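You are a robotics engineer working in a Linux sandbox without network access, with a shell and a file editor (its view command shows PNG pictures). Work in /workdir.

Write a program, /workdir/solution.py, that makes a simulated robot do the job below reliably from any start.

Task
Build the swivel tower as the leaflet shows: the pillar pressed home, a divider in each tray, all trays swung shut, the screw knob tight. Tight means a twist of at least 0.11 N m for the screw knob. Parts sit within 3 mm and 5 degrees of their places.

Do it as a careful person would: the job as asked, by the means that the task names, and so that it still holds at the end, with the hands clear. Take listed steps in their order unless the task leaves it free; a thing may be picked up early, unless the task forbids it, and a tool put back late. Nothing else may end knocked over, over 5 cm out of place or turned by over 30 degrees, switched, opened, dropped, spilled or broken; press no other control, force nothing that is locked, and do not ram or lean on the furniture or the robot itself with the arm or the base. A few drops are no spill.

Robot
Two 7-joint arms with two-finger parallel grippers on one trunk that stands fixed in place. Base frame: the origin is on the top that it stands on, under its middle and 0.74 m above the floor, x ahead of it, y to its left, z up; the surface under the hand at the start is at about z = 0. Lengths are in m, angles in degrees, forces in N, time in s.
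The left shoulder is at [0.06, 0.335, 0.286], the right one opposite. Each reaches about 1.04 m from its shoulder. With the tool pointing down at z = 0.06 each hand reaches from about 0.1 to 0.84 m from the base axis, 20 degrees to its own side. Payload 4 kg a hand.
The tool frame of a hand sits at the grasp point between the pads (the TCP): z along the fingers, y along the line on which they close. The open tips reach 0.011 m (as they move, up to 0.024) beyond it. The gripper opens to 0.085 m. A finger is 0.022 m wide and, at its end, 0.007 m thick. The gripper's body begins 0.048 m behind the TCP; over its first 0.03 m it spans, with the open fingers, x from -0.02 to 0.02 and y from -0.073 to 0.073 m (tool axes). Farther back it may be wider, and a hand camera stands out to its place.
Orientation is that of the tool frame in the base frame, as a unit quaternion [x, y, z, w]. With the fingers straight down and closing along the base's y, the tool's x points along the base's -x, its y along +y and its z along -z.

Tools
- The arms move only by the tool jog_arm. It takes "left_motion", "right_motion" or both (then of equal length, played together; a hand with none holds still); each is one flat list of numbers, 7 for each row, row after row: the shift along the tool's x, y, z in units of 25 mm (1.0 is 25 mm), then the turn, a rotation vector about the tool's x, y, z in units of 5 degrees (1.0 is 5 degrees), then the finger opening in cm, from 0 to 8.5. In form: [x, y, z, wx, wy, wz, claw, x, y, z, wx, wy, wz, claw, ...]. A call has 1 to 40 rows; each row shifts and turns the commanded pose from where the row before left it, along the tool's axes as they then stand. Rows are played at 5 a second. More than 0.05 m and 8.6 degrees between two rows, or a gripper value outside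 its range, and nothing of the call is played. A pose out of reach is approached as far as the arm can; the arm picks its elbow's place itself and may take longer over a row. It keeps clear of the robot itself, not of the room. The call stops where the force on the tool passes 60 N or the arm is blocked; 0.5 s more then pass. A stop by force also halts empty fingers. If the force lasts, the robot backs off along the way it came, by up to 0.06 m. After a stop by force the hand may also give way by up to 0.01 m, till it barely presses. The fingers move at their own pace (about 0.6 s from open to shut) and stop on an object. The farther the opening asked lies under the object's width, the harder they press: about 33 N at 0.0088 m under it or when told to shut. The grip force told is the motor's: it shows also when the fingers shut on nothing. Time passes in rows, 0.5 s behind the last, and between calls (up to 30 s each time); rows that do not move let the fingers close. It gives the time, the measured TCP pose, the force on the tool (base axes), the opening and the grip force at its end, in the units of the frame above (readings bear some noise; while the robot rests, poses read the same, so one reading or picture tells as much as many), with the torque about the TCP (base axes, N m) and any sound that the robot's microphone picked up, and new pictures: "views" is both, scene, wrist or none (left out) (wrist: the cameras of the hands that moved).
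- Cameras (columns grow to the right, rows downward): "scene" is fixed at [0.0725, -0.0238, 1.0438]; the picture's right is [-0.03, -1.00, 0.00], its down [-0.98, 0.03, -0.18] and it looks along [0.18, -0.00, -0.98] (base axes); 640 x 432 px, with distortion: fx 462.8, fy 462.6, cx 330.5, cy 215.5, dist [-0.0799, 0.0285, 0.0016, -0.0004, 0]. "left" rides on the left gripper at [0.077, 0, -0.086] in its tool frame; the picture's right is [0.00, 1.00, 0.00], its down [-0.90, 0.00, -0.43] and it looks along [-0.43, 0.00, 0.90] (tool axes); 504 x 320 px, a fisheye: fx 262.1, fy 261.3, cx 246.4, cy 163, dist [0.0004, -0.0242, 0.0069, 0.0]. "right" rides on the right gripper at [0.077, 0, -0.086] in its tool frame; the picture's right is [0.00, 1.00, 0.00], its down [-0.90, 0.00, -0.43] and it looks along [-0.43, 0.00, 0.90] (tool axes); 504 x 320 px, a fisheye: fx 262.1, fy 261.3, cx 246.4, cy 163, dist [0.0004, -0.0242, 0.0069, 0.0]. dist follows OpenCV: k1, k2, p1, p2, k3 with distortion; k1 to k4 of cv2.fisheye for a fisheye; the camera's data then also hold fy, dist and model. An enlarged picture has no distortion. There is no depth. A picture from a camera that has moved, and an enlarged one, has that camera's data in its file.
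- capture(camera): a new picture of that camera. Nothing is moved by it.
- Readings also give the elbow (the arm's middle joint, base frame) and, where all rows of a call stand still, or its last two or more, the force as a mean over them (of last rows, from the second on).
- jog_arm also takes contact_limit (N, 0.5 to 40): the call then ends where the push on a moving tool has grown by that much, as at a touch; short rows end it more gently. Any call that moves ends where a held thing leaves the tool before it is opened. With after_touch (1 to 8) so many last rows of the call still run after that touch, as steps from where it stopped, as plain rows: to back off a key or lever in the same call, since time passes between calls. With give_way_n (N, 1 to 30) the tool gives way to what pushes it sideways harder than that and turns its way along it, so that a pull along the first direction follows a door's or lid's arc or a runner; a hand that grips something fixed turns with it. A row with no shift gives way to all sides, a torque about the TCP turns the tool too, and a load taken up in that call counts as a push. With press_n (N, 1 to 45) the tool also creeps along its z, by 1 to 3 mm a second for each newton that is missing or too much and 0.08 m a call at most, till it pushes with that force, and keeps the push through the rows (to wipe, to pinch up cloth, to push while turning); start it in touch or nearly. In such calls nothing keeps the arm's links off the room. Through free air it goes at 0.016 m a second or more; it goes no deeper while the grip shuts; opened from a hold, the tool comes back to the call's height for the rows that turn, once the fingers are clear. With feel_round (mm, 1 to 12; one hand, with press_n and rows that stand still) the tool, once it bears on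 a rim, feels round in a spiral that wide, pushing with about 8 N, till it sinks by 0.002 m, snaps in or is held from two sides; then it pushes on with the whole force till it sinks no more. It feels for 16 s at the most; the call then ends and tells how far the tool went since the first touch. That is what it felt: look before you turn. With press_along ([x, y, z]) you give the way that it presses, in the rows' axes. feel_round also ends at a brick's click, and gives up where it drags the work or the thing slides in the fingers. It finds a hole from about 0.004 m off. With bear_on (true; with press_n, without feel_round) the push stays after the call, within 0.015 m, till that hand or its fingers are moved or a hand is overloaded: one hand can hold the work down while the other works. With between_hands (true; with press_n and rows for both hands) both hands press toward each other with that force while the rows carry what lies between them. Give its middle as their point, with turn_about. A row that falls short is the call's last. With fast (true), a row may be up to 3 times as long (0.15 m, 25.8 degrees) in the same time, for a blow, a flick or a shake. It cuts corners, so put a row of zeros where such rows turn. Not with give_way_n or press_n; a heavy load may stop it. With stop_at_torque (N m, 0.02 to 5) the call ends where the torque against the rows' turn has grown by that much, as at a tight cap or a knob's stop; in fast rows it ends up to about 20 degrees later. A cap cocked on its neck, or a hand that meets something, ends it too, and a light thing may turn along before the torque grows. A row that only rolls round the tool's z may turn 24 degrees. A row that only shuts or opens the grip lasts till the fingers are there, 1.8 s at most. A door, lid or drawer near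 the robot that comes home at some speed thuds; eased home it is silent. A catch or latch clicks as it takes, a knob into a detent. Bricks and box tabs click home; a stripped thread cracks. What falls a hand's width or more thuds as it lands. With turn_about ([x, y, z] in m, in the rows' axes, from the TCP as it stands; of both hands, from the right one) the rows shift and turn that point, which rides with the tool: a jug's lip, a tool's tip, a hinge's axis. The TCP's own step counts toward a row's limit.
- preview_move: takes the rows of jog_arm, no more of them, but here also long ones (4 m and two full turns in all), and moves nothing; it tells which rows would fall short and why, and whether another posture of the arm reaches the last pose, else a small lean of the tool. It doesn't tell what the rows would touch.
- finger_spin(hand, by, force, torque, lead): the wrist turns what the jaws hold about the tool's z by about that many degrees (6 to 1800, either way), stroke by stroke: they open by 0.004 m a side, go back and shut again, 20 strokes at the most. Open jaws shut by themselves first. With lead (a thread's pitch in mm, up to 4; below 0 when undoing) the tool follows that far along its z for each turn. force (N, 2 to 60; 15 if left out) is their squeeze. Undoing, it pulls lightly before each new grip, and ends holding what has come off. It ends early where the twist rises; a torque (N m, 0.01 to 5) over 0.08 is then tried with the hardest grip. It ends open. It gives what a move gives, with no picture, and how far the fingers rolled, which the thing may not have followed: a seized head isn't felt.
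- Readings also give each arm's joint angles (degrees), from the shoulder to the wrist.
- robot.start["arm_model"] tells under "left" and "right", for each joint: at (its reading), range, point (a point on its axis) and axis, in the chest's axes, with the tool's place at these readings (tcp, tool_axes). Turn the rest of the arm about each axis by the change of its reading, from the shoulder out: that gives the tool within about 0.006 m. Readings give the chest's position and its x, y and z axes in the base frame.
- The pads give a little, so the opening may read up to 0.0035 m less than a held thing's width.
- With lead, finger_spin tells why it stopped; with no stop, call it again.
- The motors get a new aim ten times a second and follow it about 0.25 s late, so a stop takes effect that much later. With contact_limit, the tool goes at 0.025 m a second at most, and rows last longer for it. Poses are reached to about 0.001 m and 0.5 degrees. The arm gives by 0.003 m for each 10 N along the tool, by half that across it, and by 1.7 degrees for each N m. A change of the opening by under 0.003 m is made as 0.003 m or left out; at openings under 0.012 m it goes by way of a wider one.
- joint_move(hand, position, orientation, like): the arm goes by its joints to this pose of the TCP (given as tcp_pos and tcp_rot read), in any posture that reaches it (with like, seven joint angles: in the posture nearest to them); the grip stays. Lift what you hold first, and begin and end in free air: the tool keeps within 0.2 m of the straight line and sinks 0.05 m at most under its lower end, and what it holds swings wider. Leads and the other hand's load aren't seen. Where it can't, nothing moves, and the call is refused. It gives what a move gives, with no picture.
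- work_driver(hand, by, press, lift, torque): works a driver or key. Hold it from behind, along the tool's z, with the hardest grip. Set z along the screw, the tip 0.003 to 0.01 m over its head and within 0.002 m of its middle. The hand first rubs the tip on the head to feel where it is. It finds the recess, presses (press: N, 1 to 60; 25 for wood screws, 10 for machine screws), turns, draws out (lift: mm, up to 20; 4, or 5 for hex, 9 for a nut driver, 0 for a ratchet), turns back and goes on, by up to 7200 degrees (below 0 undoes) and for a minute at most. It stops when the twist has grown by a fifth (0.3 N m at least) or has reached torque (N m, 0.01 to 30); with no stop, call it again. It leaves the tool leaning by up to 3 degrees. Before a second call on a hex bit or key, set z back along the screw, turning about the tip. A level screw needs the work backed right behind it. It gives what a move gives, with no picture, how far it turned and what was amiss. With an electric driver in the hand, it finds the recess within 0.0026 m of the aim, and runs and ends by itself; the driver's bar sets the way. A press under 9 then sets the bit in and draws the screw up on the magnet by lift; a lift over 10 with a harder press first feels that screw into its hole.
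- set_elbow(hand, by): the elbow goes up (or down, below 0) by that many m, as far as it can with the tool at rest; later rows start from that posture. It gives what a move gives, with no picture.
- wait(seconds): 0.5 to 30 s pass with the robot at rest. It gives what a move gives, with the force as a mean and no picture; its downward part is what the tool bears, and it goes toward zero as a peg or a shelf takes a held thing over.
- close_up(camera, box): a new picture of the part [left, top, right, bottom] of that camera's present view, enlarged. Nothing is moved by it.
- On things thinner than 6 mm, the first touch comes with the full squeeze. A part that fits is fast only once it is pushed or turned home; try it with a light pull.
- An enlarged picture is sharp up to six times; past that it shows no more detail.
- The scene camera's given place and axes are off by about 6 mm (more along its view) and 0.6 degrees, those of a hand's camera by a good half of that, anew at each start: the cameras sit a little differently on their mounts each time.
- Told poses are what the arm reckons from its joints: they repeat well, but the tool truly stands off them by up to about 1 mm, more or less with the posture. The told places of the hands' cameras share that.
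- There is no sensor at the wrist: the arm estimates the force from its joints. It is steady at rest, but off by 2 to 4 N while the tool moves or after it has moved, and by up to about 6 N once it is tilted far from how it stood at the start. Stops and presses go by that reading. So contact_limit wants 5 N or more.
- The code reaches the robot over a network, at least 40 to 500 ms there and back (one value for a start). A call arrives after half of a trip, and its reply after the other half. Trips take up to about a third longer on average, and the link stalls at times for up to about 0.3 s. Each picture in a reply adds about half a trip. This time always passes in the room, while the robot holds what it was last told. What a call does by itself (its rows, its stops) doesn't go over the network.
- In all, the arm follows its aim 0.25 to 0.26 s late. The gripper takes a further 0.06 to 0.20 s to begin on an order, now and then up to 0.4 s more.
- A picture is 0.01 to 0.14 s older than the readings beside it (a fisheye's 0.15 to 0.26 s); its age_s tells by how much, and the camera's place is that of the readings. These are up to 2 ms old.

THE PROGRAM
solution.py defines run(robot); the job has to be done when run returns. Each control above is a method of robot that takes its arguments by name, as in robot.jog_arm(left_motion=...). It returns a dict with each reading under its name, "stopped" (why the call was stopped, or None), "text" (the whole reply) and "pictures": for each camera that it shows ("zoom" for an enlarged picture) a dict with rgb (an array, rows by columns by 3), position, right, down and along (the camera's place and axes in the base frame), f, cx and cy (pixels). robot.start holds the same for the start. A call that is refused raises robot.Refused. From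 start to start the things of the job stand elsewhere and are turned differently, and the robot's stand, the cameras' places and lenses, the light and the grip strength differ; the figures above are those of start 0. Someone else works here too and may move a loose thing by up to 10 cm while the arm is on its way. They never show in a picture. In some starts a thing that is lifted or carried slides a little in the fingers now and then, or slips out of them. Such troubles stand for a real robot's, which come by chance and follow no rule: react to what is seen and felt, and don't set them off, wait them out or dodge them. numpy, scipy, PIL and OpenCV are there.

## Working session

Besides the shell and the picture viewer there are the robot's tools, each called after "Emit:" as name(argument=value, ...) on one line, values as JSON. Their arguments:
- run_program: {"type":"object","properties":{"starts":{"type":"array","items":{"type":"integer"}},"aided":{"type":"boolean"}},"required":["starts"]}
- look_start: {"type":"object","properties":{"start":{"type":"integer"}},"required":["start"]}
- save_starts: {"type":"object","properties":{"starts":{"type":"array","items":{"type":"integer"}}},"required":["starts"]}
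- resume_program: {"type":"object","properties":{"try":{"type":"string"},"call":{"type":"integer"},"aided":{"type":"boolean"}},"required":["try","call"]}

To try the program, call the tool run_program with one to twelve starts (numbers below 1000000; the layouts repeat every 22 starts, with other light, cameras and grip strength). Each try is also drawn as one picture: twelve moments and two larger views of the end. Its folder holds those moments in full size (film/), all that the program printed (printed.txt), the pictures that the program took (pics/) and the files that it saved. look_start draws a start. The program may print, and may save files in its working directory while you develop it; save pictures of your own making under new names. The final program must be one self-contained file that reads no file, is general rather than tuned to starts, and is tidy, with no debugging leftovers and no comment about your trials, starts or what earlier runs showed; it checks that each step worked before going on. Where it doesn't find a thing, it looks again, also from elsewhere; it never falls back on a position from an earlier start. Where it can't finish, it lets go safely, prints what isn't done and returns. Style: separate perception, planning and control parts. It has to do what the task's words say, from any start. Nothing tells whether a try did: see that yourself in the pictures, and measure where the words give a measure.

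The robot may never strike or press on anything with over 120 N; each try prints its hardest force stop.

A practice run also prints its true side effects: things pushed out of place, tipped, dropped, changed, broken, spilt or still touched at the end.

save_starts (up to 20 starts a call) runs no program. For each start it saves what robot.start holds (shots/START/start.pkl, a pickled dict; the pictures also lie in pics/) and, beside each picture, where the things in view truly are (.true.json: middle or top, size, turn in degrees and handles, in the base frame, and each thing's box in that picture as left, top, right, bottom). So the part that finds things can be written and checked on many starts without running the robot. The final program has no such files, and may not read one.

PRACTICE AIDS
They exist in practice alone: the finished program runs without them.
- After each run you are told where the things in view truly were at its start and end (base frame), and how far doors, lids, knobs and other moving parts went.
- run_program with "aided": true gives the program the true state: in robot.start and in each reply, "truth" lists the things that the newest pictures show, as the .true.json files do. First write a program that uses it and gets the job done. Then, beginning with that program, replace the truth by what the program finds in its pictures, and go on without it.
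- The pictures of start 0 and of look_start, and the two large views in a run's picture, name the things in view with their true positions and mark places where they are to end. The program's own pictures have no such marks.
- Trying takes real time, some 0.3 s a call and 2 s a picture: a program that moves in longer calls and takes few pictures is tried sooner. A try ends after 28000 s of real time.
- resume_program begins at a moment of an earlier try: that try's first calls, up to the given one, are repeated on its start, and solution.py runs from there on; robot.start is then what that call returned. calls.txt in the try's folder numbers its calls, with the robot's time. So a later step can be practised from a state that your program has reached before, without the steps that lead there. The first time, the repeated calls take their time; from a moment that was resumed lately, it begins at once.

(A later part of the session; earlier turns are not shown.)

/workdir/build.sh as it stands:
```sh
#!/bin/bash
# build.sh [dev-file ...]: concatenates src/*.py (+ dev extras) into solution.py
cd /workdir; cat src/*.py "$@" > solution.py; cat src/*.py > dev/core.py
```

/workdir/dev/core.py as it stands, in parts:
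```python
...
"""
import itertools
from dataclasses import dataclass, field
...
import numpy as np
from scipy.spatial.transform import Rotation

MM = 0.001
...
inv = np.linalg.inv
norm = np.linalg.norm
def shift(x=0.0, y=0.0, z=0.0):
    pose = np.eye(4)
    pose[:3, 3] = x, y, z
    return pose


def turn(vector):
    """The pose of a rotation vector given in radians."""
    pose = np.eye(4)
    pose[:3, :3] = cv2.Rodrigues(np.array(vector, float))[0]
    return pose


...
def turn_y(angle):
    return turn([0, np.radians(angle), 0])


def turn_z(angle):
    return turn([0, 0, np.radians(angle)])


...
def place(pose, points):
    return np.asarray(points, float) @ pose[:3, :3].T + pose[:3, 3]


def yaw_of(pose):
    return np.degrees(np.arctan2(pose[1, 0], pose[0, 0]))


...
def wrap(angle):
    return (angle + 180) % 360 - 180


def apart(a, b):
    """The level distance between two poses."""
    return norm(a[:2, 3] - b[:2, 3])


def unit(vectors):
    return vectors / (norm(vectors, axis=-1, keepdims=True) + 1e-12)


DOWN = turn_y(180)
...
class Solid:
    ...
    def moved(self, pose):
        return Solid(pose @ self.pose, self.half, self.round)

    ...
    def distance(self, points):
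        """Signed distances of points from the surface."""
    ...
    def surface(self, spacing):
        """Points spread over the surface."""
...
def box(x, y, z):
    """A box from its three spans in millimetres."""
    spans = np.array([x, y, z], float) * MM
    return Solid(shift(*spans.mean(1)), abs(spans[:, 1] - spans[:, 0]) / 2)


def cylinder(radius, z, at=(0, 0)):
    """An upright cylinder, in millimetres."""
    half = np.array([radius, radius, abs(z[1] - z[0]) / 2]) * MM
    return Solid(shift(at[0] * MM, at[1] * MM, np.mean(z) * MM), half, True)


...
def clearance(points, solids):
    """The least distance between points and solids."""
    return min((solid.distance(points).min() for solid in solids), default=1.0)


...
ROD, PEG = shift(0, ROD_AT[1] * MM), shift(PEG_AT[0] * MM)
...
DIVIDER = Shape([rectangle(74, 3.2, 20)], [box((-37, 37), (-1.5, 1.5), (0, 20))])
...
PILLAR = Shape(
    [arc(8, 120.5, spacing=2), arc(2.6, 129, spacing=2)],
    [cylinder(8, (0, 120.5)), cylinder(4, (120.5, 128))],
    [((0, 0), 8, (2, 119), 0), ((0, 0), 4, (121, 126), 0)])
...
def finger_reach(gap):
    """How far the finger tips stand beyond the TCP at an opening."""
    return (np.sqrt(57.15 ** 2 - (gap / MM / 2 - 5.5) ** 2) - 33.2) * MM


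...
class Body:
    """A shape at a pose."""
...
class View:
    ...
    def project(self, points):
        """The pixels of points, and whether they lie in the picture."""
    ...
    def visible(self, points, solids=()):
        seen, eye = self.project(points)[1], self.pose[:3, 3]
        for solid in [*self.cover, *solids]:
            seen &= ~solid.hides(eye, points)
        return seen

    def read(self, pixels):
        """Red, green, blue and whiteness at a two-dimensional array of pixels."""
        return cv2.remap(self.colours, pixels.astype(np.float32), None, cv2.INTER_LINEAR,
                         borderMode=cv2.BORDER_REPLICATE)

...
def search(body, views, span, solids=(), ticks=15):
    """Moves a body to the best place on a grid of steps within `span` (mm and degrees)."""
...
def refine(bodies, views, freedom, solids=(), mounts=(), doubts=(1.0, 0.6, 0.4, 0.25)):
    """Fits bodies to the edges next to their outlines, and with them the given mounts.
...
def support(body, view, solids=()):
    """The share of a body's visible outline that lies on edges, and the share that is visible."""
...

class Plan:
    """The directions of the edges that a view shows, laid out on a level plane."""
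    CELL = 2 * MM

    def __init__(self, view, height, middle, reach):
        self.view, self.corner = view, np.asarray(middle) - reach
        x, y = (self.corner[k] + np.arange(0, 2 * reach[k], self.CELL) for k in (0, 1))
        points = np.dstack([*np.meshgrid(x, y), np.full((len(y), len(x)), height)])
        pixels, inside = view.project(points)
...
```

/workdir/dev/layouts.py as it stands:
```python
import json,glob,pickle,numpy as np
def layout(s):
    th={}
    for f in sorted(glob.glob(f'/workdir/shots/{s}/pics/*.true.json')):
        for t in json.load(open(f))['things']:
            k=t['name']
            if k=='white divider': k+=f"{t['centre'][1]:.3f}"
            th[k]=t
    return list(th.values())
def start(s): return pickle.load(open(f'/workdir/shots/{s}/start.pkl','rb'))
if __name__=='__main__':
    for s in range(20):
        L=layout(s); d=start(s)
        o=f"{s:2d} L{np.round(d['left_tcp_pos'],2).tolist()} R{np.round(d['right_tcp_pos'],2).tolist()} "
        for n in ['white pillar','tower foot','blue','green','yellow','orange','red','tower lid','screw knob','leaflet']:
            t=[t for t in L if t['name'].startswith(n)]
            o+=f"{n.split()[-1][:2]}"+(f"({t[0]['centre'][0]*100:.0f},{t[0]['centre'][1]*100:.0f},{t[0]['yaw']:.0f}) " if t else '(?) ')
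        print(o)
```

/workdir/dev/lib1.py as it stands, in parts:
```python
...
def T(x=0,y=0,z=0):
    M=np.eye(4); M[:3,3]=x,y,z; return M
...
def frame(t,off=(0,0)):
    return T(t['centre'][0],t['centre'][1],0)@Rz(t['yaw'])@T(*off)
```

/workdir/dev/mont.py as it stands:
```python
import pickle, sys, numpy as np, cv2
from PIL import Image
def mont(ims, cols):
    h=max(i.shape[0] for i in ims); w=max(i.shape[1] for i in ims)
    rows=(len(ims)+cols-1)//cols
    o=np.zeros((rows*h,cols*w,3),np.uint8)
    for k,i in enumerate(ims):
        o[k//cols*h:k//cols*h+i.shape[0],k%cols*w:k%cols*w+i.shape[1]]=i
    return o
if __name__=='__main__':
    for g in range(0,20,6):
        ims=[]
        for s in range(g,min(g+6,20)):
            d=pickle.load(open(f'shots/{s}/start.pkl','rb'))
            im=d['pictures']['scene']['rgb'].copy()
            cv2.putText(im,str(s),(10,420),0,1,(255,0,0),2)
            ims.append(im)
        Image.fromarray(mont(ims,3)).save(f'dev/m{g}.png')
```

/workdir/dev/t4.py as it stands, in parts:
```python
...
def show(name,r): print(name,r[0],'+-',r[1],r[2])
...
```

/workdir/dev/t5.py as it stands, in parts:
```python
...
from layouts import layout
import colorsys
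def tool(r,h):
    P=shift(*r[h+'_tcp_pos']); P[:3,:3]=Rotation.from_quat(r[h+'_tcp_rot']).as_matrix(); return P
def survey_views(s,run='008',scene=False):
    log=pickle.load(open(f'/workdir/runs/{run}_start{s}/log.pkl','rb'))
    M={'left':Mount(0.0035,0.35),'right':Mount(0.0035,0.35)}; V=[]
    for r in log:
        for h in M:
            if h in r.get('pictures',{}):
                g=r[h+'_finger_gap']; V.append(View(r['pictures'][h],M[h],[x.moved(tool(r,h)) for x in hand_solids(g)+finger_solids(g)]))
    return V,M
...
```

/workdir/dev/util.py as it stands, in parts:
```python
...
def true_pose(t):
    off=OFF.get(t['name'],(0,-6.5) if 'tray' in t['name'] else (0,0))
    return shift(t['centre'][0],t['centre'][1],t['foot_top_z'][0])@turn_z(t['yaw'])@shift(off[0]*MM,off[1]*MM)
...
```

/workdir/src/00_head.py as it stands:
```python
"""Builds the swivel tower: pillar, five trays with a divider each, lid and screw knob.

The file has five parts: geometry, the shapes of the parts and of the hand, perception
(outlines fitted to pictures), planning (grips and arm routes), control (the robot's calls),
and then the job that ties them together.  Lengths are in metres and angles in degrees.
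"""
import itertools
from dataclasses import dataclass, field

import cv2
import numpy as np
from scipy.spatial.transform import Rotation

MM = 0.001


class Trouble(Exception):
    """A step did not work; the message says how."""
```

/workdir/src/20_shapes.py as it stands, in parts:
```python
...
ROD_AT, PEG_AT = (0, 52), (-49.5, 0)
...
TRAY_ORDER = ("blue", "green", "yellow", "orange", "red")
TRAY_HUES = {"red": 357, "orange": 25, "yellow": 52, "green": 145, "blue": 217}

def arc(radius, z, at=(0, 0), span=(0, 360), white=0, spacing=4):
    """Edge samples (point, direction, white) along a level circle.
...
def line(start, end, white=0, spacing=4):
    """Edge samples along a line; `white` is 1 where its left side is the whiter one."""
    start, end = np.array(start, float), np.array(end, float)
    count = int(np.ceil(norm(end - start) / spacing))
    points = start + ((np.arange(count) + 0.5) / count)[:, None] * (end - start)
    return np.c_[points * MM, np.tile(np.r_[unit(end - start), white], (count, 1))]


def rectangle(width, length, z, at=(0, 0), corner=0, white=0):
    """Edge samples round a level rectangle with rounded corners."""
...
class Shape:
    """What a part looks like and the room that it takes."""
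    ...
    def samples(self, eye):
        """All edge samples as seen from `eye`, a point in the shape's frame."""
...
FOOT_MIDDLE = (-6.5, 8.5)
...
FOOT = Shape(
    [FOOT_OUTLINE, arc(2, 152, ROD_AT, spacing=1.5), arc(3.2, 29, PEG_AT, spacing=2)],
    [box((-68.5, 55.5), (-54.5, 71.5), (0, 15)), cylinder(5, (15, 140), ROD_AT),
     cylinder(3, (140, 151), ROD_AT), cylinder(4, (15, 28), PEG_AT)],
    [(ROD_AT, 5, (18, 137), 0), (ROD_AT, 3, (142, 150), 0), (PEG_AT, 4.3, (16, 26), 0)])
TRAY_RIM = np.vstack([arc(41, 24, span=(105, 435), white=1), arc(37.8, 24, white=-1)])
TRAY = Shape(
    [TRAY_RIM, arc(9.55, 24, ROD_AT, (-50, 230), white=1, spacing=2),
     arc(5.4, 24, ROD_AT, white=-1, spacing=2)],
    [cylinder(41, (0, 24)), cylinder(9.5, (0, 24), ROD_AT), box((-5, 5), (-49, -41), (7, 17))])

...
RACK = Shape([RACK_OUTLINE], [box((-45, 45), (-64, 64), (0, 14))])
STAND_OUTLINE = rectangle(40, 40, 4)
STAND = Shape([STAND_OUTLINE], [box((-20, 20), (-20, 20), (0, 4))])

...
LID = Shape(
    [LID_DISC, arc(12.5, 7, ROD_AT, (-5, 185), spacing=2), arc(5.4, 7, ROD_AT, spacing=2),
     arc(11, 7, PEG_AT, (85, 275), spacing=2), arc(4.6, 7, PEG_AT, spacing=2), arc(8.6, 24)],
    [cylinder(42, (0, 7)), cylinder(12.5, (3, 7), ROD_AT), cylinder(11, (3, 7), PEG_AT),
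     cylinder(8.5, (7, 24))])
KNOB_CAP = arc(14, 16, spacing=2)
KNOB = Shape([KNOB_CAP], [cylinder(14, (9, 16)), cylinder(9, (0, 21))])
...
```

View /workdir/dev/v.png

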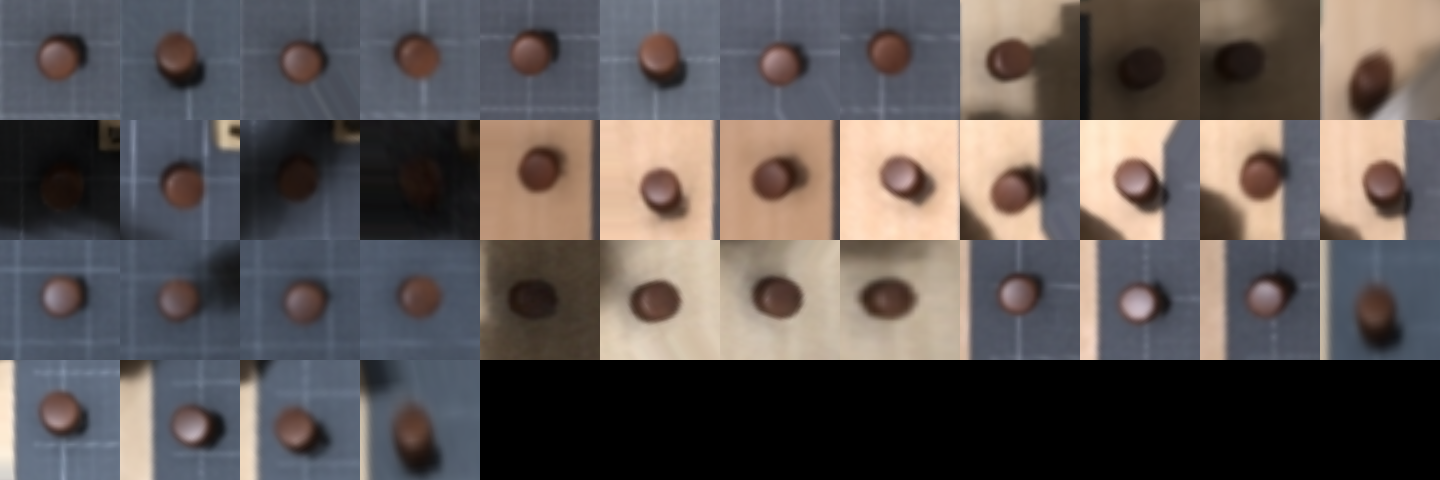

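```bash
cd /workdir; python3 - <<'E'
p='src/30_perception.py'; s=open(p).read()
a=s.index('class Plan:')
s=s[:a]+'''def agreement(body, views, solids=()):
    """The mean support of the two best views that show enough of a body."""
    shares = [share for share, seen in (support(body, view, solids) for view in views) if seen > 0.4]
    return np.mean(sorted(shares)[-2:]) if shares else 0.0


def hue_of(body, views, samples):
    """The hue and the saturation at some samples of a body, from all views that show them."""
    colours = [view.colour(place(body.pose, samples[:, :3])) for view in views]
    colours = [colour / (colour.max() + 10) for colour in colours if colour is not None]
    if not colours:
        return 0.0, 0.0
    hue, saturation, _ = colorsys.rgb_to_hsv(*np.median(colours, axis=0))
    return 360 * hue, saturation


class Plan:
    """The directions of the edges that some views show, laid out on a level plane."""
    CELL = 2 * MM

    def __init__(self, views, height, region, solids=()):
        self.corner, far = np.array(region, float)
        coarse = np.ceil((far - self.corner) / (4 * self.CELL)).astype(int)
        x, y = (self.corner[k] + (4 * np.arange(coarse[k]) + 1.5) * self.CELL for k in (0, 1))
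        points = np.dstack([*np.meshgrid(x, y), np.full(coarse[::-1], height)])
        total, self.field = 1e-3, 0
        for view in views:
            pixels = view.project(points)[0]
            detail = np.minimum(*(norm(np.gradient(pixels, axis=k), axis=2) for k in (0, 1))) / 4
            weight = view.visible(points, solids) * np.minimum(detail, 1.3) ** 3
            weight = cv2.resize(cv2.erode(weight, None), None, fx=4, fy=4)[..., None]
            colour = view.read(cv2.resize(pixels, None, fx=4, fy=4))[..., :3]
            colour = cv2.GaussianBlur(np.log(colour + 20), (0, 0), 0.6)
            dx, dy = (cv2.Sobel(colour, -1, *order, scale=0.125) for order in ((1, 0), (0, 1)))
            xx, yy, xy = (cv2.transform(product, np.ones((1, 3)) / 3)
                          for product in (dx * dx, dy * dy, dx * dy))
            self.field += weight * np.dstack([yy - xx, -2 * xy]) / (xx + yy + 0.03 ** 2)[..., None]
            total += weight
        self.field = (self.field / total).astype(np.float32)

    def template(self, outline, yaw):
        """The cells of a turned outline and the directions expected there."""
        cells = np.rint(place(turn_z(yaw), outline[:, :3])[:, :2] / self.CELL).astype(int)
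        x, y = place(turn_z(yaw), outline[:, 3:6]).T[:2]
        return cells, np.c_[x * x - y * y, 2 * x * y] / len(outline)

    def match(self, outline, yaw):
        """How well a turned outline fits at each cell."""
        cells, directions = self.template(outline, yaw)
        half = abs(cells).max()
        kernel = np.zeros((2 * half + 1, 2 * half + 1, 2), np.float32)
        np.add.at(kernel, (cells[:, 1] + half, cells[:, 0] + half), directions)
        return sum(cv2.filter2D(self.field[..., k], -1, kernel[..., k],
                                borderType=cv2.BORDER_CONSTANT) for k in (0, 1))

    def peaks(self, outline, yaws, count):
        """The poses at which an outline fits best, the best first."""
        scores = np.array([self.match(outline, yaw) for yaw in yaws])
        best = scores.max(0)
        rows, columns = np.nonzero((best == cv2.dilate(best, np.ones((15, 15)))) & (best > 0.15))
        order = np.argsort(-best[rows, columns])[:count]
        return [shift(*self.corner + np.array([c, r]) * self.CELL)
                @ turn_z(yaws[scores[:, r, c].argmax()])
                for r, c in zip(rows[order], columns[order])]

    def heading(self, outline, pose):
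        """The pose, turned on the spot to where an outline fits best."""
        centre = np.rint((pose[:2, 3] - self.corner) / self.CELL).astype(int)

        def score(yaw):
            cells, directions = self.template(outline, yaw)
            column, row = np.clip(cells + centre, 0, np.array(self.field.shape[1::-1]) - 1).T
            return (self.field[row, column] * directions).sum()

        return shift(*pose[:3, 3]) @ turn_z(max(range(0, 360, 3), key=score))


class Finder:
    """Finds the parts that stand on the table, within a region that some views show."""

    def __init__(self, views, region, solids=()):
        self.views, self.region, self.solids, self.plans = views, region, list(solids), {}

    def plan(self, height):
        if height not in self.plans:
            self.plans[height] = Plan(self.views, height * MM, self.region, self.solids)
        return self.plans[height]

    def settle(self, shape, pose, turning=4):
        """A body fitted on the table near a pose, and how well the views agree with it."""
        body = Body(shape, pose)
        views = sorted((view for view in self.views if view.visible(pose[None, :3, 3]).all()),
                       key=lambda view: norm(view.pose[:3, 3] - pose[:3, 3])
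                       / view.picture["f"])[:4] or self.views
        search(body, views, (3, 3, 0, 0, 0, turning), self.solids, ticks=7)
        refine([body], views, (3, 3, 0, 0, 0, turning), self.solids, doubts=(0.8, 0.5, 0.3))
        return agreement(body, views, self.solids), body

    @staticmethod
    def best(found, least):
        score, body = max(found, key=lambda item: item[0], default=(0, None))
        return body if score >= least else None

    def rims(self):
        return [Body(RIM, pose) for pose in self.plan(24).peaks(TRAY_RIM, [0], 5)]

    def trays(self):
        """The trays by their colours."""
        plan, found = self.plan(24), {name: [] for name in TRAY_ORDER}
        for pose in plan.peaks(TRAY_RIM, [0], 9):
            score, body = self.settle(TRAY, plan.heading(TRAY_SLEEVE, pose))
            hue, saturation = hue_of(body, self.views, arc(18, 3))
            name = min(TRAY_HUES, key=lambda name: abs(wrap(TRAY_HUES[name] - hue)))
            if saturation > 0.2:
                found[name].append((score, body))
        return {name: self.best(items, 0.45) for name, items in found.items()}

    def lid(self):
        plan = self.plan(6)
        poses = [plan.heading(np.vstack(LID.edges[:-1]), pose)
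                 for pose in plan.peaks(arc(42, 7), [0], 9)]
        found = [self.settle(LID, pose) for pose in poses]
        return self.best([(score, body) for score, body in found
                          if 15 < hue_of(body, self.views, arc(26, 7))[0] < 50], 0.55)

    def foot(self):
        square = rectangle(125, 125, 15, corner=14.5)
        centre = shift(*-np.array(FOOT_MIDDLE) * MM)
        return self.best([self.settle(FOOT, pose @ turn_z(quarter) @ centre)
                          for pose in self.plan(15).peaks(square, range(0, 90, 5), 3)
                          for quarter in range(0, 360, 90)], 0.5)

    def rack(self):
        tops = np.vstack([line((-37, y, 28), (37, y, 28)) for y in range(-52, 53, 26)])
        return self.best([self.settle(RACK, pose)
                          for pose in self.plan(28).peaks(tops, range(0, 180, 6), 4)], 0.45)

    def stand(self):
        """The pillar's stand, with the pillar on it."""
        return self.best([self.settle(STAND, pose, 8)
                          for pose in self.plan(6).peaks(STAND_OUTLINE, range(0, 90, 10), 8)], 0.4)

    def knob(self):
        found = []
        for pose in self.plan(15).peaks(KNOB_CAP, [0], 10):
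            score, body = self.settle(KNOB, pose, 0)
            hue, saturation = hue_of(body, self.views, arc(10, 19, spacing=2))
            if -25 < wrap(hue) < 23 and 0.1 < saturation < 0.7:
                found.append((score, body))
        return self.best(found, 0.3)
'''
open(p,'w').write(s)
p='src/00_head.py'; s=open(p).read(); s=s.replace('import itertools','import colorsys\nimport itertools'); open(p,'w').write(s)
p='src/20_shapes.py'; s=open(p).read()
s=s.replace('''TRAY = Shape(
    [TRAY_RIM, arc(9.55, 24, ROD_AT, (-50, 230), white=1, spacing=2),
     arc(5.4, 24, ROD_AT, white=-1, spacing=2)],
''','''TRAY_SLEEVE = np.vstack([arc(9.55, 24, ROD_AT, (-50, 230), white=1, spacing=2),
                         arc(5.4, 24, ROD_AT, white=-1, spacing=2)])
RIM = Shape([TRAY_RIM], [])
TRAY = Shape(
    [TRAY_RIM, TRAY_SLEEVE],
''')
s=s.replace('STAND = Shape([STAND_OUTLINE], [box((-20, 20), (-20, 20), (0, 4))])','''STAND = Shape([STAND_OUTLINE, arc(8, 124.5, spacing=2)],
              [box((-20, 20), (-20, 20), (0, 4)), cylinder(8, (4, 124.5))],
              [((0, 0), 8, (6, 123), 0)])''')
s=s.replace('{"red": 357, "orange": 25, "yellow": 52, "green": 145, "blue": 217}','{"red": 1, "orange": 23, "yellow": 47, "green": 135, "blue": 220}')
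open(p,'w').write(s)
E
cat > dev/t7.py <<'E'
from t5 import *
dbg=len(sys.argv)>2
for s in eval(sys.argv[1]):
    V,M=survey_views(s); L=layout(s); t0=time.time()
    ys=[v.pose[1,3] for v in V]; reg=[(-0.06,min(ys)-0.25),(0.72,max(ys)+0.35)]
    rims=Finder(V,reg).rims(); t1=time.time()
    refine(rims,V,(6,6,0,0,0,0),mounts=list(M.values()),doubts=(3,2,1.2,0.7,0.4))
    t2=time.time()
    F=Finder(V,reg); marg=[]
    def best(found,least):
        sc=sorted([round(float(x[0]),2) for x in found],reverse=True); marg.append(sc[:2]); return Finder.best(found,least)
    F.best=best
    R={k+' round tray':b for k,b in F.trays().items()}
    R['tower lid']=F.lid(); R['tower foot']=F.foot(); R['rack']=F.rack(); R['white pillar']=F.stand(); R['screw knob']=F.knob()
    t3=time.time(); o=f'{s} t {t1-t0:.1f} {t2-t1:.1f} {t3-t2:.1f} '
    for (k,b),m in zip(R.items(),marg):
        tp=true_pose([t for t in L if t['name']==k][0]) if k!='rack' else true_pose([t for t in L if t['name']=='white pillar'][0])@shift(0.155,0.005)@turn_z(90)
        sym={'rack':180,'white pillar':90,'screw knob':1e-9}.get(k,360)
        o+=f"{k.split()[0 if 'tray' in k else -1][:3]} "+('MISS' if b is None else f"{apart(tp,b.pose)*1000:.1f}/{(yaw_of(b.pose)-yaw_of(tp)+sym/2)%sym-sym/2:.0f}")+f"{m} "
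    print(o)
E
cat src/*.py > dev/core.py; cd dev; python3 t7.py 'range(1,11)'
```

```text
1 t 0.5 0.4 6.5 blu 1.6/0[0.64] gre 0.8/0[0.7, 0.1] yel 1.3/0[0.71] ora 0.4/-0[0.63, 0.23] red 0.7/0[0.72] lid 0.6/-0[0.79, 0.36] foo 1.4/1[0.67, 0.51] rac 1.8/-0[0.64, 0.43] pil 1.1/0[0.59, 0.19] kno 2.4/0[0.52, 0.32] 
2 t 0.4 0.4 6.8 blu 2.6/-0[0.69] gre 0.7/-0[0.75, 0.11] yel 1.9/-0[0.77] ora 1.1/0[0.75, 0.2] red 1.2/-0[0.78] lid 1.1/0[0.81, 0.33] foo 2.4/0[0.66, 0.42] rac 2.7/-0[0.67, 0.5] pil 1.8/0[0.62, 0.19] kno 3.1/-0[0.46, 0.36] 
3 t 0.5 0.4 6.6 blu 2.0/0[0.66] gre 0.6/-0[0.74, 0.1] yel 1.2/-0[0.82] ora 1.2/0[0.73, 0.24] red 0.8/0[0.78] lid 1.3/0[0.8, 0.36] foo 1.7/-0[0.74, 0.54] rac 2.4/-0[0.76, 0.52] pil 1.4/-0[0.6, 0.28] kno 2.8/-0[0.55, 0.36] 
4 t 0.4 0.2 5.6 blu 0.4/1[0.6] gre MISS[0.36, 0.09] yel 0.5/0[0.82, 0.12] ora 1.6/0[0.69, 0.17] red 0.8/-0[0.59] lid 0.5/-0[0.75, 0.34] foo 0.9/1[0.67, 0.44] rac 0.4/0[0.79, 0.51] pil 0.6/0[0.6, 0.19] kno 2.2/0[0.5, 0.38] 
5 t 0.4 0.3 5.1 blu 1.0/0[0.7] gre 1.0/0[0.78, 0.08] yel 1.3/-0[0.76] ora 0.1/0[0.78, 0.21] red 0.2/-0[0.84] lid 0.8/0[0.8, 0.35] foo 0.9/0[0.67, 0.55] rac 5.6/-0[0.54, 0.44] pil 0.6/-0[0.7, 0.23] kno 0.6/0[0.62, 0.4] 
6 t 0.5 0.4 5.1 blu 0.6/0[0.69] gre 1.3/-0[0.85, 0.12] yel 0.1/-0[0.78] ora 1.1/1[0.77, 0.19] red 0.2/-0[0.8] lid 0.5/0[0.79, 0.35] foo 0.2/1[0.69, 0.49] rac 0.7/-0[0.63, 0.38] pil 0.4/0[0.66, 0.22] kno 1.1/-0[0.59, 0.41] 
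7 t 0.4 0.3 4.9 blu 1.6/-0[0.51] gre 2.5/0[0.5, 0.08] yel 0.7/-1[0.54] ora 2.0/-17[0.46, 0.22] red 2.1/-1[0.55] lid 1.8/-1[0.7, 0.23] foo 1.8/-0[0.61, 0.39] rac 0.4/-0[0.59, 0.38] pil 0.9/0[0.52, 0.17] kno 4.4/-0[0.45, 0.35] 
8 t 0.4 0.2 4.9 blu 0.8/0[0.82] gre 0.6/-0[0.68, 0.12] yel 0.8/-0[0.87] ora 0.7/-0[0.75, 0.29] red 0.8/0[0.82] lid 0.8/-0[0.78, 0.32] foo 1.0/0[0.69, 0.44] rac 0.3/-0[0.83, 0.68] pil 0.3/-0[0.66, 0.28] kno 1.1/-0[0.63, 0.35] 
9 t 0.4 0.2 5.0 blu 1.0/1[0.56] gre 0.7/-1[0.64, 0.1] yel 1.2/-0[0.82] ora 1.0/0[0.62, 0.21] red 0.5/0[0.7] lid 0.8/-0[0.78, 0.34] foo 1.3/0[0.68, 0.51] rac 1.2/-0[0.76, 0.47] pil 0.7/0[0.61, 0.25] kno 215.8/0[0.36, 0.33] 
10 t 0.4 0.3 4.7 blu 2.6/0[0.55] gre 0.3/1[0.69, 0.11] yel 2.3/1[0.77, 0.12] ora 0.2/0[0.71, 0.26] red 1.2/1[0.78] lid 2.0/1[0.8, 0.33] foo 0.9/0[0.75, 0.51] rac 5.0/0[0.64, 0.61] pil 1.6/0[0.7, 0.28] kno 3.0/0[0.51] 
```

```bash
cd /workdir
cat > src/40_planning.py <<'E'


# ======================================================================================
# Planning
# ======================================================================================

@dataclass
class Kind:
    """A kind of part: its shape and the ways to hold it."""
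    shape: Shape
    width: float        # the opening that holds it
    opening: float      # the opening that goes round it
    grips: list         # (tool pose in the part's frame, cost)
    turns: tuple = (0,)  # turns about its z that leave it the same


def grip(point, yaw, lean, depth, width):
    """A tool pose whose pads close on `point` (mm), the tips `depth` mm beyond it."""
    return (shift(*np.array(point) * MM) @ turn_z(yaw) @ turn_y(lean)
            @ shift(z=finger_reach(width) - depth * MM) @ DOWN)


def round_grips(height, depth, width, leans):
    """Grips from all sides on something round that stands on the part's axis."""
    return [(grip((0, 0, height), yaw, lean, depth, width), abs(lean) / 25)
            for yaw in range(0, 360, 15) for lean in leans]


def wall_grips():
    """Grips on a tray's wall, between its sleeve, ribs and handle."""
    return [(turn_z(angle - 90) @ grip((0, 39.4, 17), yaw, lean, 7, 4.5 * MM), abs(lean) / 25)
            for angle in (-62, -45, -30, 32, 50, 130, 148, 210, 225, 242)
            for yaw in (0, 180) for lean in (0, 12, -12, 24, -24, 35, -35)]


def divider_grips():
    """Grips on a divider's top edge; those that lean keep the knuckles off the rod."""
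    ways = ((0, 0), (16, 6), (13, 12), (10, 17), (6, 24), (0, 30))
    return [(grip((side * offset + np.tan(np.radians(side * lean)) * 4, 0, 16), yaw,
                  side * yaw_sign * lean, 4, 3 * MM), lean / 40 + offset / 40)
            for offset, lean in ways for side in (1, -1) for yaw, yaw_sign in ((0, 1), (180, -1))]


ANY_TURN = tuple(range(0, 360, 15))
KINDS = {
    "pillar": Kind(PILLAR, 16 * MM, 40 * MM, round_grips(103, 12, 16 * MM, (0, 15, -15, 28, -28)),
                   ANY_TURN),
    "tray": Kind(TRAY, 4.5 * MM, 18 * MM, wall_grips()),
    "divider": Kind(DIVIDER, 3 * MM, 14 * MM, divider_grips(), (0, 180)),
    "lid": Kind(LID, 17 * MM, 36 * MM, round_grips(18, 8, 17 * MM, (0,))
                + round_grips(19, 4, 17 * MM, (18, -18, 32, -32))),
    "knob": Kind(KNOB, 28 * MM, 44 * MM, round_grips(15, 7, 28 * MM, (0,))
                 + round_grips(15, 5, 28 * MM, (18, -18, 33, -33, 45, -45)), ANY_TURN),
}


class Chain:
    """The kinematics of one arm."""
    WRIST = 0.3095

    def __init__(self, model, chest):
        self.zero, self.limits = np.radians(model["at"]), np.radians(model["range"])
        self.points = place(chest, model["point"])
        self.axes = unit(np.array(model["axis"]) @ chest[:3, :3].T)
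        tool = shift(*model["tcp"])
        tool[:3, :3] = Rotation.from_matrix(np.array(model["tool_axes"]).T).as_matrix()
        self.tool = chest @ tool
        self.base, self.shoulder = shift(*self.points[0, :2]), self.points[1]
        self.upper = norm(self.points[3] - self.points[1])
        self.fore = norm(self.points[5] - self.points[3])

    def forward(self, joints):
        """The tool's pose, the Jacobian and the elbow's place."""
        rotation, offset, points, axes = np.eye(3), np.zeros(3), [], []
        for point, axis, angle in zip(self.points, self.axes, joints - self.zero):
            points.append(rotation @ point + offset)
            axes.append(rotation @ axis)
            rotation = rotation @ cv2.Rodrigues(axis * angle)[0]
            offset = points[-1] - rotation @ point
        pose = shift(*offset)
        pose[:3, :3] = rotation
        pose = pose @ self.tool
        return pose, np.c_[np.cross(axes, pose[:3, 3] - points), axes].T, points[3]

    def follow(self, joints, poses):
        """The joints along a path, moved as little as can be, as the arm does it.

        Returns the last joints and the elbow's places, or None if a joint nears its end.
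        """
        elbows = []
        for pose in poses:
            for _ in range(6):
                now, jacobian, elbow = self.forward(joints)
                turned = cv2.Rodrigues(pose[:3, :3] @ now[:3, :3].T)[0].ravel()
                error = np.r_[pose[:3, 3] - now[:3, 3], turned]
                joints = joints + jacobian.T @ np.linalg.solve(
                    jacobian @ jacobian.T + 1e-5 * np.eye(6), error)
                if norm(error) < 0.01:
                    break
            else:
                return None
            room = np.degrees(np.minimum(joints - self.limits[:, 0], self.limits[:, 1] - joints))
            if (room < self.least_room(len(elbows))).any():
                return None
            elbows.append(elbow)
        return joints, np.array(elbows)

    @staticmethod
    def least_room(row):
        """The degrees that each joint keeps from its end; it may start nearer than that."""
        return np.array([5, 4, 5, 15, 5, 3, 6]) * np.where([0, 0, 0, 1, 0, 0, 0], 0.2, 1) * min(
            (row - 3) / 8, 1)

    def wrist(self, pose):
        return pose[:3, 3] - self.WRIST * pose[:3, 2]

    def roll(self, pose):
        """About the angle of the last joint for a pose: 180 with the camera toward the base."""
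        out = self.wrist(pose) - self.shoulder
        side = unit(np.cross([0, 0, 1], out))
        return np.degrees(np.arctan2(side @ -pose[:3, 0], -side @ pose[:3, 1]))

    def strain(self, pose):
        """How awkward a pose is with the elbow up: 0 is easy, inf is out of reach."""
        out = self.wrist(pose) - self.shoulder
        length = norm(out)
        if not 0.252 < length < self.upper + self.fore - 0.018:
            return np.inf
        along = (length ** 2 + self.upper ** 2 - self.fore ** 2) / (2 * length)
        up = unit(np.cross(out, np.cross([0, 0, 1], out)))
        forearm = out * (1 - along / length) - up * np.sqrt(self.upper ** 2 - along ** 2)
        bend = np.degrees(np.arccos(np.clip(unit(forearm) @ pose[:3, 2], -1, 1)))
        over = np.maximum([(0.29 - length) / 0.04, (length - 0.66) / 0.05, (bend - 98) / 12,
                           (abs(self.roll(pose)) - 140) / 25], 0)
        return np.inf if bend > 113 else float((over ** 2).sum())

    def balls(self, poses, elbows):
        """Balls (x, y, z, radius) that hold the arm and its hand at each pose of a path."""
        poses, share = np.array(poses), np.linspace(0.2, 1, 5)[:, None, None]
        wrists = poses[:, :3, 3] - self.WRIST * poses[:, :3, 2]
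        links = np.vstack([self.shoulder + share * (elbows - self.shoulder),
                           elbows + share * (wrists - elbows)]).reshape(-1, 3)
        hand = np.einsum("nij,kj->nki", poses[:, :3], np.c_[HAND_BALLS[:, :3], np.ones(len(HAND_BALLS))])
        return np.vstack([np.c_[links, np.full(len(links), 0.058)],
                          np.c_[hand.reshape(-1, 3), np.tile(HAND_BALLS[:, 3], len(poses))]])


HAND_BALLS = np.array([(0, 0, -250, 50), (0, 0, -195, 48), (0, 0, -135, 45), (55, 22, -158, 35),
                       (55, -22, -158, 35), (80, 0, -105, 27), (-38, 0, -105, 28), (0, 0, -80, 35),
                       (0, 48, -68, 28), (0, -48, -68, 28), (0, 0, -30, 32), (0, 0, 5, 22)]) * MM


def ball_gap(first, second):
    return (cdist(first[:, :3], second[:, :3]) - first[:, 3:] - second[:, 3]).min()


def glide(start, end, step=0.048, angle=8.3, extra_roll=0, pivot=None):
    """Poses from one pose to another: in a straight line, or in an arc round `pivot`."""
    axis = np.cross(start[:3, 2], end[:3, 2])
    swing = unit(axis) * np.arctan2(norm(axis), start[:3, 2] @ end[:3, 2])
    roll = yaw_of(inv(turn(swing) @ start) @ end) + extra_roll
    a, b = start[:3, 3], end[:3, 3]
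    stretch = 1 if pivot is None else 1.6
    count = int(max(1, np.ceil(stretch * norm(b - a) / step),
                    np.ceil(np.hypot(roll, np.degrees(norm(swing))) / angle)))
    poses = []
    for t in np.arange(1, count + 1) / count:
        pose = turn(swing * t) @ start @ turn_z(roll * t)
        pose[:3, 3] = a + (b - a) * t
        if pivot is not None:
            first, last = complex(*a[:2] - pivot), complex(*b[:2] - pivot)
            spot = first * (last / first) ** t
            pose[:2, 3] = pivot + [spot.real, spot.imag]
        poses.append(pose)
    return poses


def raised(pose, height):
    """The pose, lifted to at least that height."""
    return shift(z=max(height - pose[2, 3], 0)) @ pose


@dataclass
class Route:
    """A path for the tool, the joints at its end and the room that the arm sweeps."""
    poses: list
    joints: np.ndarray
    balls: np.ndarray


@dataclass
class Transfer:
    """A way to carry a part: which arm holds it how, and the pose that it is put to."""
    side: str
    grip: np.ndarray
    target: np.ndarray
    cost: float
    balls: np.ndarray = None


def robot_solids(chains):
    """The fixed parts of the robot: the arms' bases and the camera pole."""
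    solids = [cylinder(55, (0, 80)), box((-110, 75), (-30, 30), (0, 125)),
              cylinder(20, (0, 1000)).moved(shift(0.02) @ turn_y(-13))]
    for chain in chains.values():
        solids += [cylinder(50, (0, 200)).moved(chain.base),
                   cylinder(72, (200, 350)).moved(chain.base)]
    return solids


def bench_solids(bench):
    """What surrounds the work place, in the frame of the pillar's stand with the rack at -y.

    The leaflets lean behind stand and rack, a neighbour's things lie beyond the rack, and
    walls close the bench at the back and at its other end.
    """
    slope = shift(0.058) @ turn_y(36)
    solids = [box((0, 150), span, (0, 335)).moved(slope) for span in ((-190, 275), (-740, -295))]
    solids += [box((-230, 60), (-700, -280), (0, 80)), cylinder(24, (0, 46), (-80, 345)),
               box((-250, 250), (430, 800), (0, 40)), box((290, 400), (-1500, 1500), (0, 2000)),
               box((-1000, 400), (800, 900), (0, 2000))]
    return [solid.moved(bench) for solid in solids]


class Planner:
    """Chooses arms, grips and routes that keep clear of everything known."""
    HOVER = 0.06

    def __init__(self, chains):
        self.chains, self.robot, self.bench = chains, robot_solids(chains), []
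        self.skins = {}

    def skin(self, gap):
        """Points on the fingers and on the rest of the hand."""
        if gap not in self.skins:
            self.skins[gap] = [np.vstack([solid.surface(spacing) for solid in solids(gap)])
                               for solids, spacing in ((finger_solids, 7 * MM),
                                                       (hand_solids, 12 * MM))]
        return self.skins[gap]

    def crowding(self, pose, gap, things):
        """How near the hand comes to things at a pose: 0 is free, inf is too near."""
        fingers, hand = (place(pose, points) for points in self.skin(gap))
        balls = place(pose, HAND_BALLS[:, :3])

        def near(solids):
            return [s for s in solids if (s.distance(balls) - HAND_BALLS[:, 3]).min() < 0.045]

        things, fixed = near(things), near(self.robot + self.bench)
        spare = min(clearance(fingers, things) * 4 - 6 * MM, clearance(hand, things) - 4 * MM,
                    clearance(np.vstack([fingers, hand]), fixed) - 8 * MM, hand[:, 2].min() - 0.015)
        return np.inf if spare < 0 else 2 * max(1 - spare / 0.015, 0) ** 2

    def trace(self, side, joints, poses):
        """The route along given poses, or None if the arm cannot follow them."""
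        chain = self.chains[side]
        followed = chain.follow(joints, poses)
        if followed is None:
            return None
        balls = chain.balls(poses, followed[1])
        links = balls[:10 * len(poses)]
        if any((solid.distance(links[:, :3]) < links[:, 3]).any() for solid in self.bench):
            return None
        return Route(poses, followed[0], balls)

    def route(self, side, joints, start, end, things, load=None):
        """A route up, across and down; `load` holds points of a carried part in the tool frame."""
        chain = self.chains[side]
        body = HAND_BALLS if load is None else np.vstack([HAND_BALLS, np.c_[load, 0 * load[:, 0]]])
        solids = [*things, *self.bench, *self.robot]

        def clear(poses):
            centres = np.stack([place(pose, body[:, :3]) for pose in poses])
            return (centres[..., 2] - body[:, 3]).min() > 0.015 and all(
                (solid.distance(centres) - body[:, 3]).min() > 0.012 for solid in solids)

        direct = yaw_of(inv(start) @ end)
        wanted = chain.roll(end) - chain.roll(start)
        first = 360 * round((wanted - direct) / 360)
        rolls = [first] + [first + turn for turn in (-360, 360) if abs(direct + first + turn) < 400]
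        for roll, pivot in itertools.product(rolls, (None, chain.shoulder[:2])):
            for height in np.arange(max(start[2, 3], end[2, 3]), 0.5, 0.025):
                up, over = raised(start, height), raised(end, height)
                across = glide(up, over, extra_roll=roll, pivot=pivot)
                if clear(glide(up, over, 0.02, 12, roll, pivot)):
                    poses = glide(start, up) * (height > start[2, 3]) + across
                    route = self.trace(side, joints, poses + glide(over, end) * (height > end[2, 3]))
                    if route:
                        return route
                    break
        return None

    def choices(self, kind, source, target, things, arms, grips=None):
        """All transfers whose two ends are in reach and clear, the cheapest first."""
        crowded = {}

        def effort(side, pose):
            strain = self.chains[side].strain(pose)
            if strain == np.inf:
                return strain
            key = np.round(pose, 4).__add__(0.0).tobytes()
            if key not in crowded:
                crowded[key] = self.crowding(pose, kind.opening, things)
            return strain + crowded[key]

        choices = []
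        for (side, (_, now)), (held, cost) in itertools.product(arms.items(), grips or kind.grips):
            chain, pick = self.chains[side], source @ held
            cost += effort(side, pick) + abs(chain.roll(pick) - chain.roll(now)) / 600
            for angle in kind.turns if cost < np.inf else ():
                put = target @ turn_z(angle) @ held
                total = cost + effort(side, put) + abs(chain.roll(put) - chain.roll(pick)) / 600
                if total < np.inf:
                    choices.append(Transfer(side, held, target @ turn_z(angle), total))
        return sorted(choices, key=lambda choice: choice.cost)

    def rehearse(self, kind, source, choice, things, arms, lift):
        """Whether the arm can make a transfer from where it is; notes the room that it needs."""
        side, (joints, pose), balls = choice.side, arms[choice.side], []
        load = place(inv(choice.grip), load_points(kind))
        for part, above, carried in ((source, self.HOVER, None), (choice.target, lift, load)):
            low = part @ choice.grip
            high = shift(z=above) @ low
            over = self.route(side, joints, pose, high, things, carried)
            dip = over and self.trace(side, over.joints, glide(high, low) + glide(low, high))
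            if not dip:
                return False
            joints, pose = dip.joints, high
            balls += [over.balls, dip.balls]
        choice.balls = np.vstack(balls)
        return True


def load_points(kind):
    return np.vstack([solid.surface(0.025) for solid in kind.shape.solids])
E
sed -i 's/^from scipy.spatial.transform import Rotation/from scipy.spatial.distance import cdist\nfrom scipy.spatial.transform import Rotation/' src/00_head.py
cat src/*.py > dev/core.py
cat > dev/t8.py <<'E'
from util import *
from layouts import layout,start
def tool(r,h):
    P=shift(*r[h+'_tcp_pos']); P[:3,:3]=Rotation.from_quat(r[h+'_tcp_rot']).as_matrix(); return P
for s in eval(sys.argv[1]):
    d=start(s); L=layout(s); t0=time.time()
    ch={h:Chain(d['arm_model'][h],shift(*d['chest position'])) for h in ('left','right')}
    pl=Planner(ch); tp={t['name']:true_pose(t) for t in L}
    P=shift(*tp['white pillar'][:2,3]); pl.bench=bench_solids(P); F=tp['tower foot']
    arms={h:(np.radians(d[h+'_joint angles']),tool(d,h)) for h in ch}
    if s==0: print([(ch[h].roll(arms[h][1]),d[h+'_joint angles'][6]) for h in ch])
    B={'foot':Body(FOOT,F),'pillar':Body(PILLAR,shift(z=0.004)@P),'lid':Body(LID,tp['tower lid']),'knob':Body(KNOB,tp['screw knob']),'rack':Body(RACK,P@shift(0.005,-0.155))}
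    seq=[('pillar','pillar',F@PEG@shift(z=0.015),0.04)]
    for k,c in enumerate(TRAY_ORDER):
        B[c]=Body(TRAY,tp[c+' round tray']); B[f'd{k}']=Body(DIVIDER,P@shift(0.005,-0.155+0.026*(2-k),0.008))
        z=0.015+0.024*k; seq+=[(c,'tray',F@shift(z=z),0.175-z),(f'd{k}','divider',F@shift(z=z+0.003),0.04)]
    seq+=[('lid','lid',F@shift(z=0.132),0.04),('knob','knob',F@ROD@shift(z=0.139),0.04)]
    o=f'{s:2d} '
    for n,kn,tg,lift in seq:
        kind=KINDS[kn]; things=[x for k,b in B.items() if k!=n for x in b.solids()]
        tw=[x for k,b in B.items() if k!=n and not(kn=='divider' and b.shape is TRAY and apart(b.pose,F)<0.01) for x in b.solids()]
        C=pl.choices(kind,B[n].pose,tg,tw,arms,None if kn!='knob' else kind.grips[:24])
        o+=f'{n[:2]}:'+''.join(h[0].upper()+f"{min(c.cost for c in C if c.side==h):.1f}" for h in ch if any(c.side==h for c in C))+('--- ' if not C else ' ')
        B[n].pose=tg
    print(o,f'{time.time()-t0:.0f}s')
E
cd dev; python3 t8.py 'range(20)'
```

```text
[(np.float64(155.265265474902), 149.8), (np.float64(-156.41163676913084), 144.2)]
 0 pi:L0.1R0.0 bl:L0.7R1.1 d0:L3.0R3.1 gr:L1.3R0.9 d1:L2.7R3.0 ye:L0.1R0.1 d2:L3.0R2.7 or:L0.4R0.5 d3:L3.7R1.1 re:L0.2R0.2 d4:R0.4 li:L0.3R0.3 kn:L1.1R0.0  5s
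 1 pi:L0.0R0.1 bl:L1.2 d0:L2.9R2.9 gr:R0.9 d1:L2.6R2.7 ye:L0.4R0.7 d2:L2.9R2.4 or:L0.2R0.5 d3:L3.6R1.2 re:L0.2R0.3 d4:R0.5 li:L0.2R0.2 kn:L0.0R0.1  4s
 2 pi:L0.1R0.0 bl:L0.7R1.7 d0:L2.6R2.9 gr:L0.7R1.2 d1:L2.6R2.7 ye:L0.4R0.4 d2:L2.3R2.7 or:L0.4R0.5 d3:L1.4R1.1 re:L0.1R0.2 d4:L1.1R0.4 li:L0.3R0.4 kn:L0.1R0.1  5s
 3 pi:L0.0R0.1 bl:L0.7R1.5 d0:L3.0R3.5 gr:L1.7R0.7 d1:L2.8R3.5 ye:L0.1R0.2 d2:L3.0R3.3 or:L0.3R0.5 d3:L3.8R1.1 re:L0.4R0.5 d4:R0.4 li:L0.4R0.5 kn:---  6s
 4 pi:L0.0R0.1 bl:L1.4 d0:L2.9 gr:L2.2R2.0 d1:L3.0 ye:L0.5R3.6 d2:L3.9 or:L0.3R0.9 d3:R1.1 re:L0.1R0.1 d4:R0.4 li:L0.4R0.3 kn:L0.0R0.1  5s
 5 pi:L0.1R0.0 bl:L0.5R3.2 d0:L2.6R2.8 gr:L1.3R0.4 d1:L2.4R2.6 ye:L0.1R0.2 d2:L2.2R2.3 or:L0.7R0.1 d3:L1.2R1.1 re:L0.1R0.0 d4:L1.1R0.4 li:L0.2R0.1 kn:L0.1R0.1  7s
 6 pi:L0.0R0.4 bl:L1.3R0.6 d0:L2.7R2.6 gr:L2.1 d1:L2.5R2.4 ye:L0.3R0.2 d2:L2.2R2.2 or:--- d3:L1.1R1.0 re:L0.3 d4:L0.3R0.3 li:L0.1R0.9 kn:R1.4  5s
 7 pi:L0.0R0.1 bl:L0.9R2.0 d0:L3.1R3.1 gr:L1.2R0.5 d1:L2.8R2.9 ye:L0.2R0.3 d2:L3.1R2.6 or:L0.3R0.2 d3:L3.8R1.1 re:L0.4R0.4 d4:R0.4 li:L0.5R0.4 kn:L0.3R0.1  7s
 8 pi:L0.0R0.2 bl:L0.7R4.4 d0:L3.0R2.9 gr:L1.7R0.8 d1:L2.7R2.7 ye:L1.1R0.2 d2:L3.0R2.5 or:L0.3R0.3 d3:L3.7R1.1 re:L0.4R0.5 d4:R0.4 li:L0.1R0.1 kn:---  5s
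 9 pi:L1.3R0.7 bl:R1.4 d0:R3.5 gr:L1.8R1.0 d1:R3.1 ye:R0.4 d2:R2.6 or:L0.5R1.4 d3:R1.3 re:L0.6R0.4 d4:R0.4 li:L1.1R0.2 kn:---  4s
10 pi:L0.1R0.0 bl:L2.9 d0:L2.7R2.8 gr:L2.0R0.9 d1:L2.4R2.6 ye:L0.5R0.4 d2:L2.2R2.3 or:L0.2R0.2 d3:L1.5R1.1 re:L0.2R0.1 d4:L1.6R0.4 li:L0.1R0.1 kn:L0.4  6s
11 pi:L0.3R0.0 bl:L2.7R0.6 d0:R2.8 gr:--- d1:R2.8 ye:L2.6R0.2 d2:R2.7 or:L2.8R4.7 d3:L2.4R1.1 re:L0.7R2.0 d4:L1.4R0.4 li:L0.8R0.5 kn:L0.2R0.0  6s
12 pi:L0.0R0.1 bl:L0.7R5.1 d0:L3.0R3.0 gr:R0.9 d1:L2.7R2.9 ye:L0.4R0.6 d2:L3.0R2.6 or:L0.3R0.4 d3:L3.7R1.1 re:L0.3R0.5 d4:R0.4 li:L0.1R0.1 kn:L0.0R0.1  6s
13 pi:L0.1 bl:L1.5 d0:L2.9 gr:L0.5 d1:L2.7 ye:L0.6 d2:L2.4 or:L0.3 d3:L1.1 re:L0.4 d4:L0.4 li:L0.4 kn:L0.0  5s
14 pi:L0.0R0.1 bl:L0.7R2.3 d0:L3.1R3.0 gr:L0.9R0.7 d1:L2.8R2.9 ye:L0.4R0.3 d2:L3.1R2.6 or:L0.3R0.4 d3:L3.8R1.1 re:L0.4R0.4 d4:R0.4 li:L0.1R0.2 kn:---  6s
15 pi:L0.7R0.0 bl:L2.9R0.6 d0:L3.0R2.6 gr:L1.6 d1:L2.6R2.4 ye:L0.7R0.3 d2:L2.3R2.2 or:L1.3R1.6 d3:L1.5R1.0 re:L0.2R1.2 d4:L0.6R0.3 li:L0.2R0.2 kn:R0.5  6s
16 pi:L0.6R0.5 bl:L1.2R2.9 d0:R3.1 gr:L0.7R1.3 d1:R2.7 ye:L0.8R0.7 d2:R2.4 or:L0.2R0.4 d3:R1.5 re:L0.4R0.5 d4:R0.5 li:L0.1R0.2 kn:R0.2  6s
17 pi:L0.1R0.5 bl:L1.2R0.3 d0:L2.8R2.6 gr:L1.0R2.1 d1:L2.5R2.4 ye:L0.5R0.3 d2:L2.2R2.2 or:L1.1R1.2 d3:L1.1R1.0 re:L0.1R1.4 d4:L0.3R0.3 li:L0.1R0.9 kn:L0.8R1.4  6s
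18 pi:L0.1R0.0 bl:L2.1 d0:L2.6R3.4 gr:R0.8 d1:L2.4R3.1 ye:L0.2R0.2 d2:L2.2R2.8 or:L0.7R0.5 d3:L1.8R1.1 re:L0.4R0.4 d4:L2.3R0.4 li:L0.3R0.2 kn:R1.8  7s
19 pi:L0.0R0.0 bl:L2.0R0.3 d0:R2.5 gr:L1.4 d1:R2.2 ye:L0.3R0.2 d2:R2.0 or:L2.8R0.7 d3:L1.0R0.8 re:L0.3R2.0 d4:L0.2R0.2 li:L0.2R0.5 kn:---  6s
```

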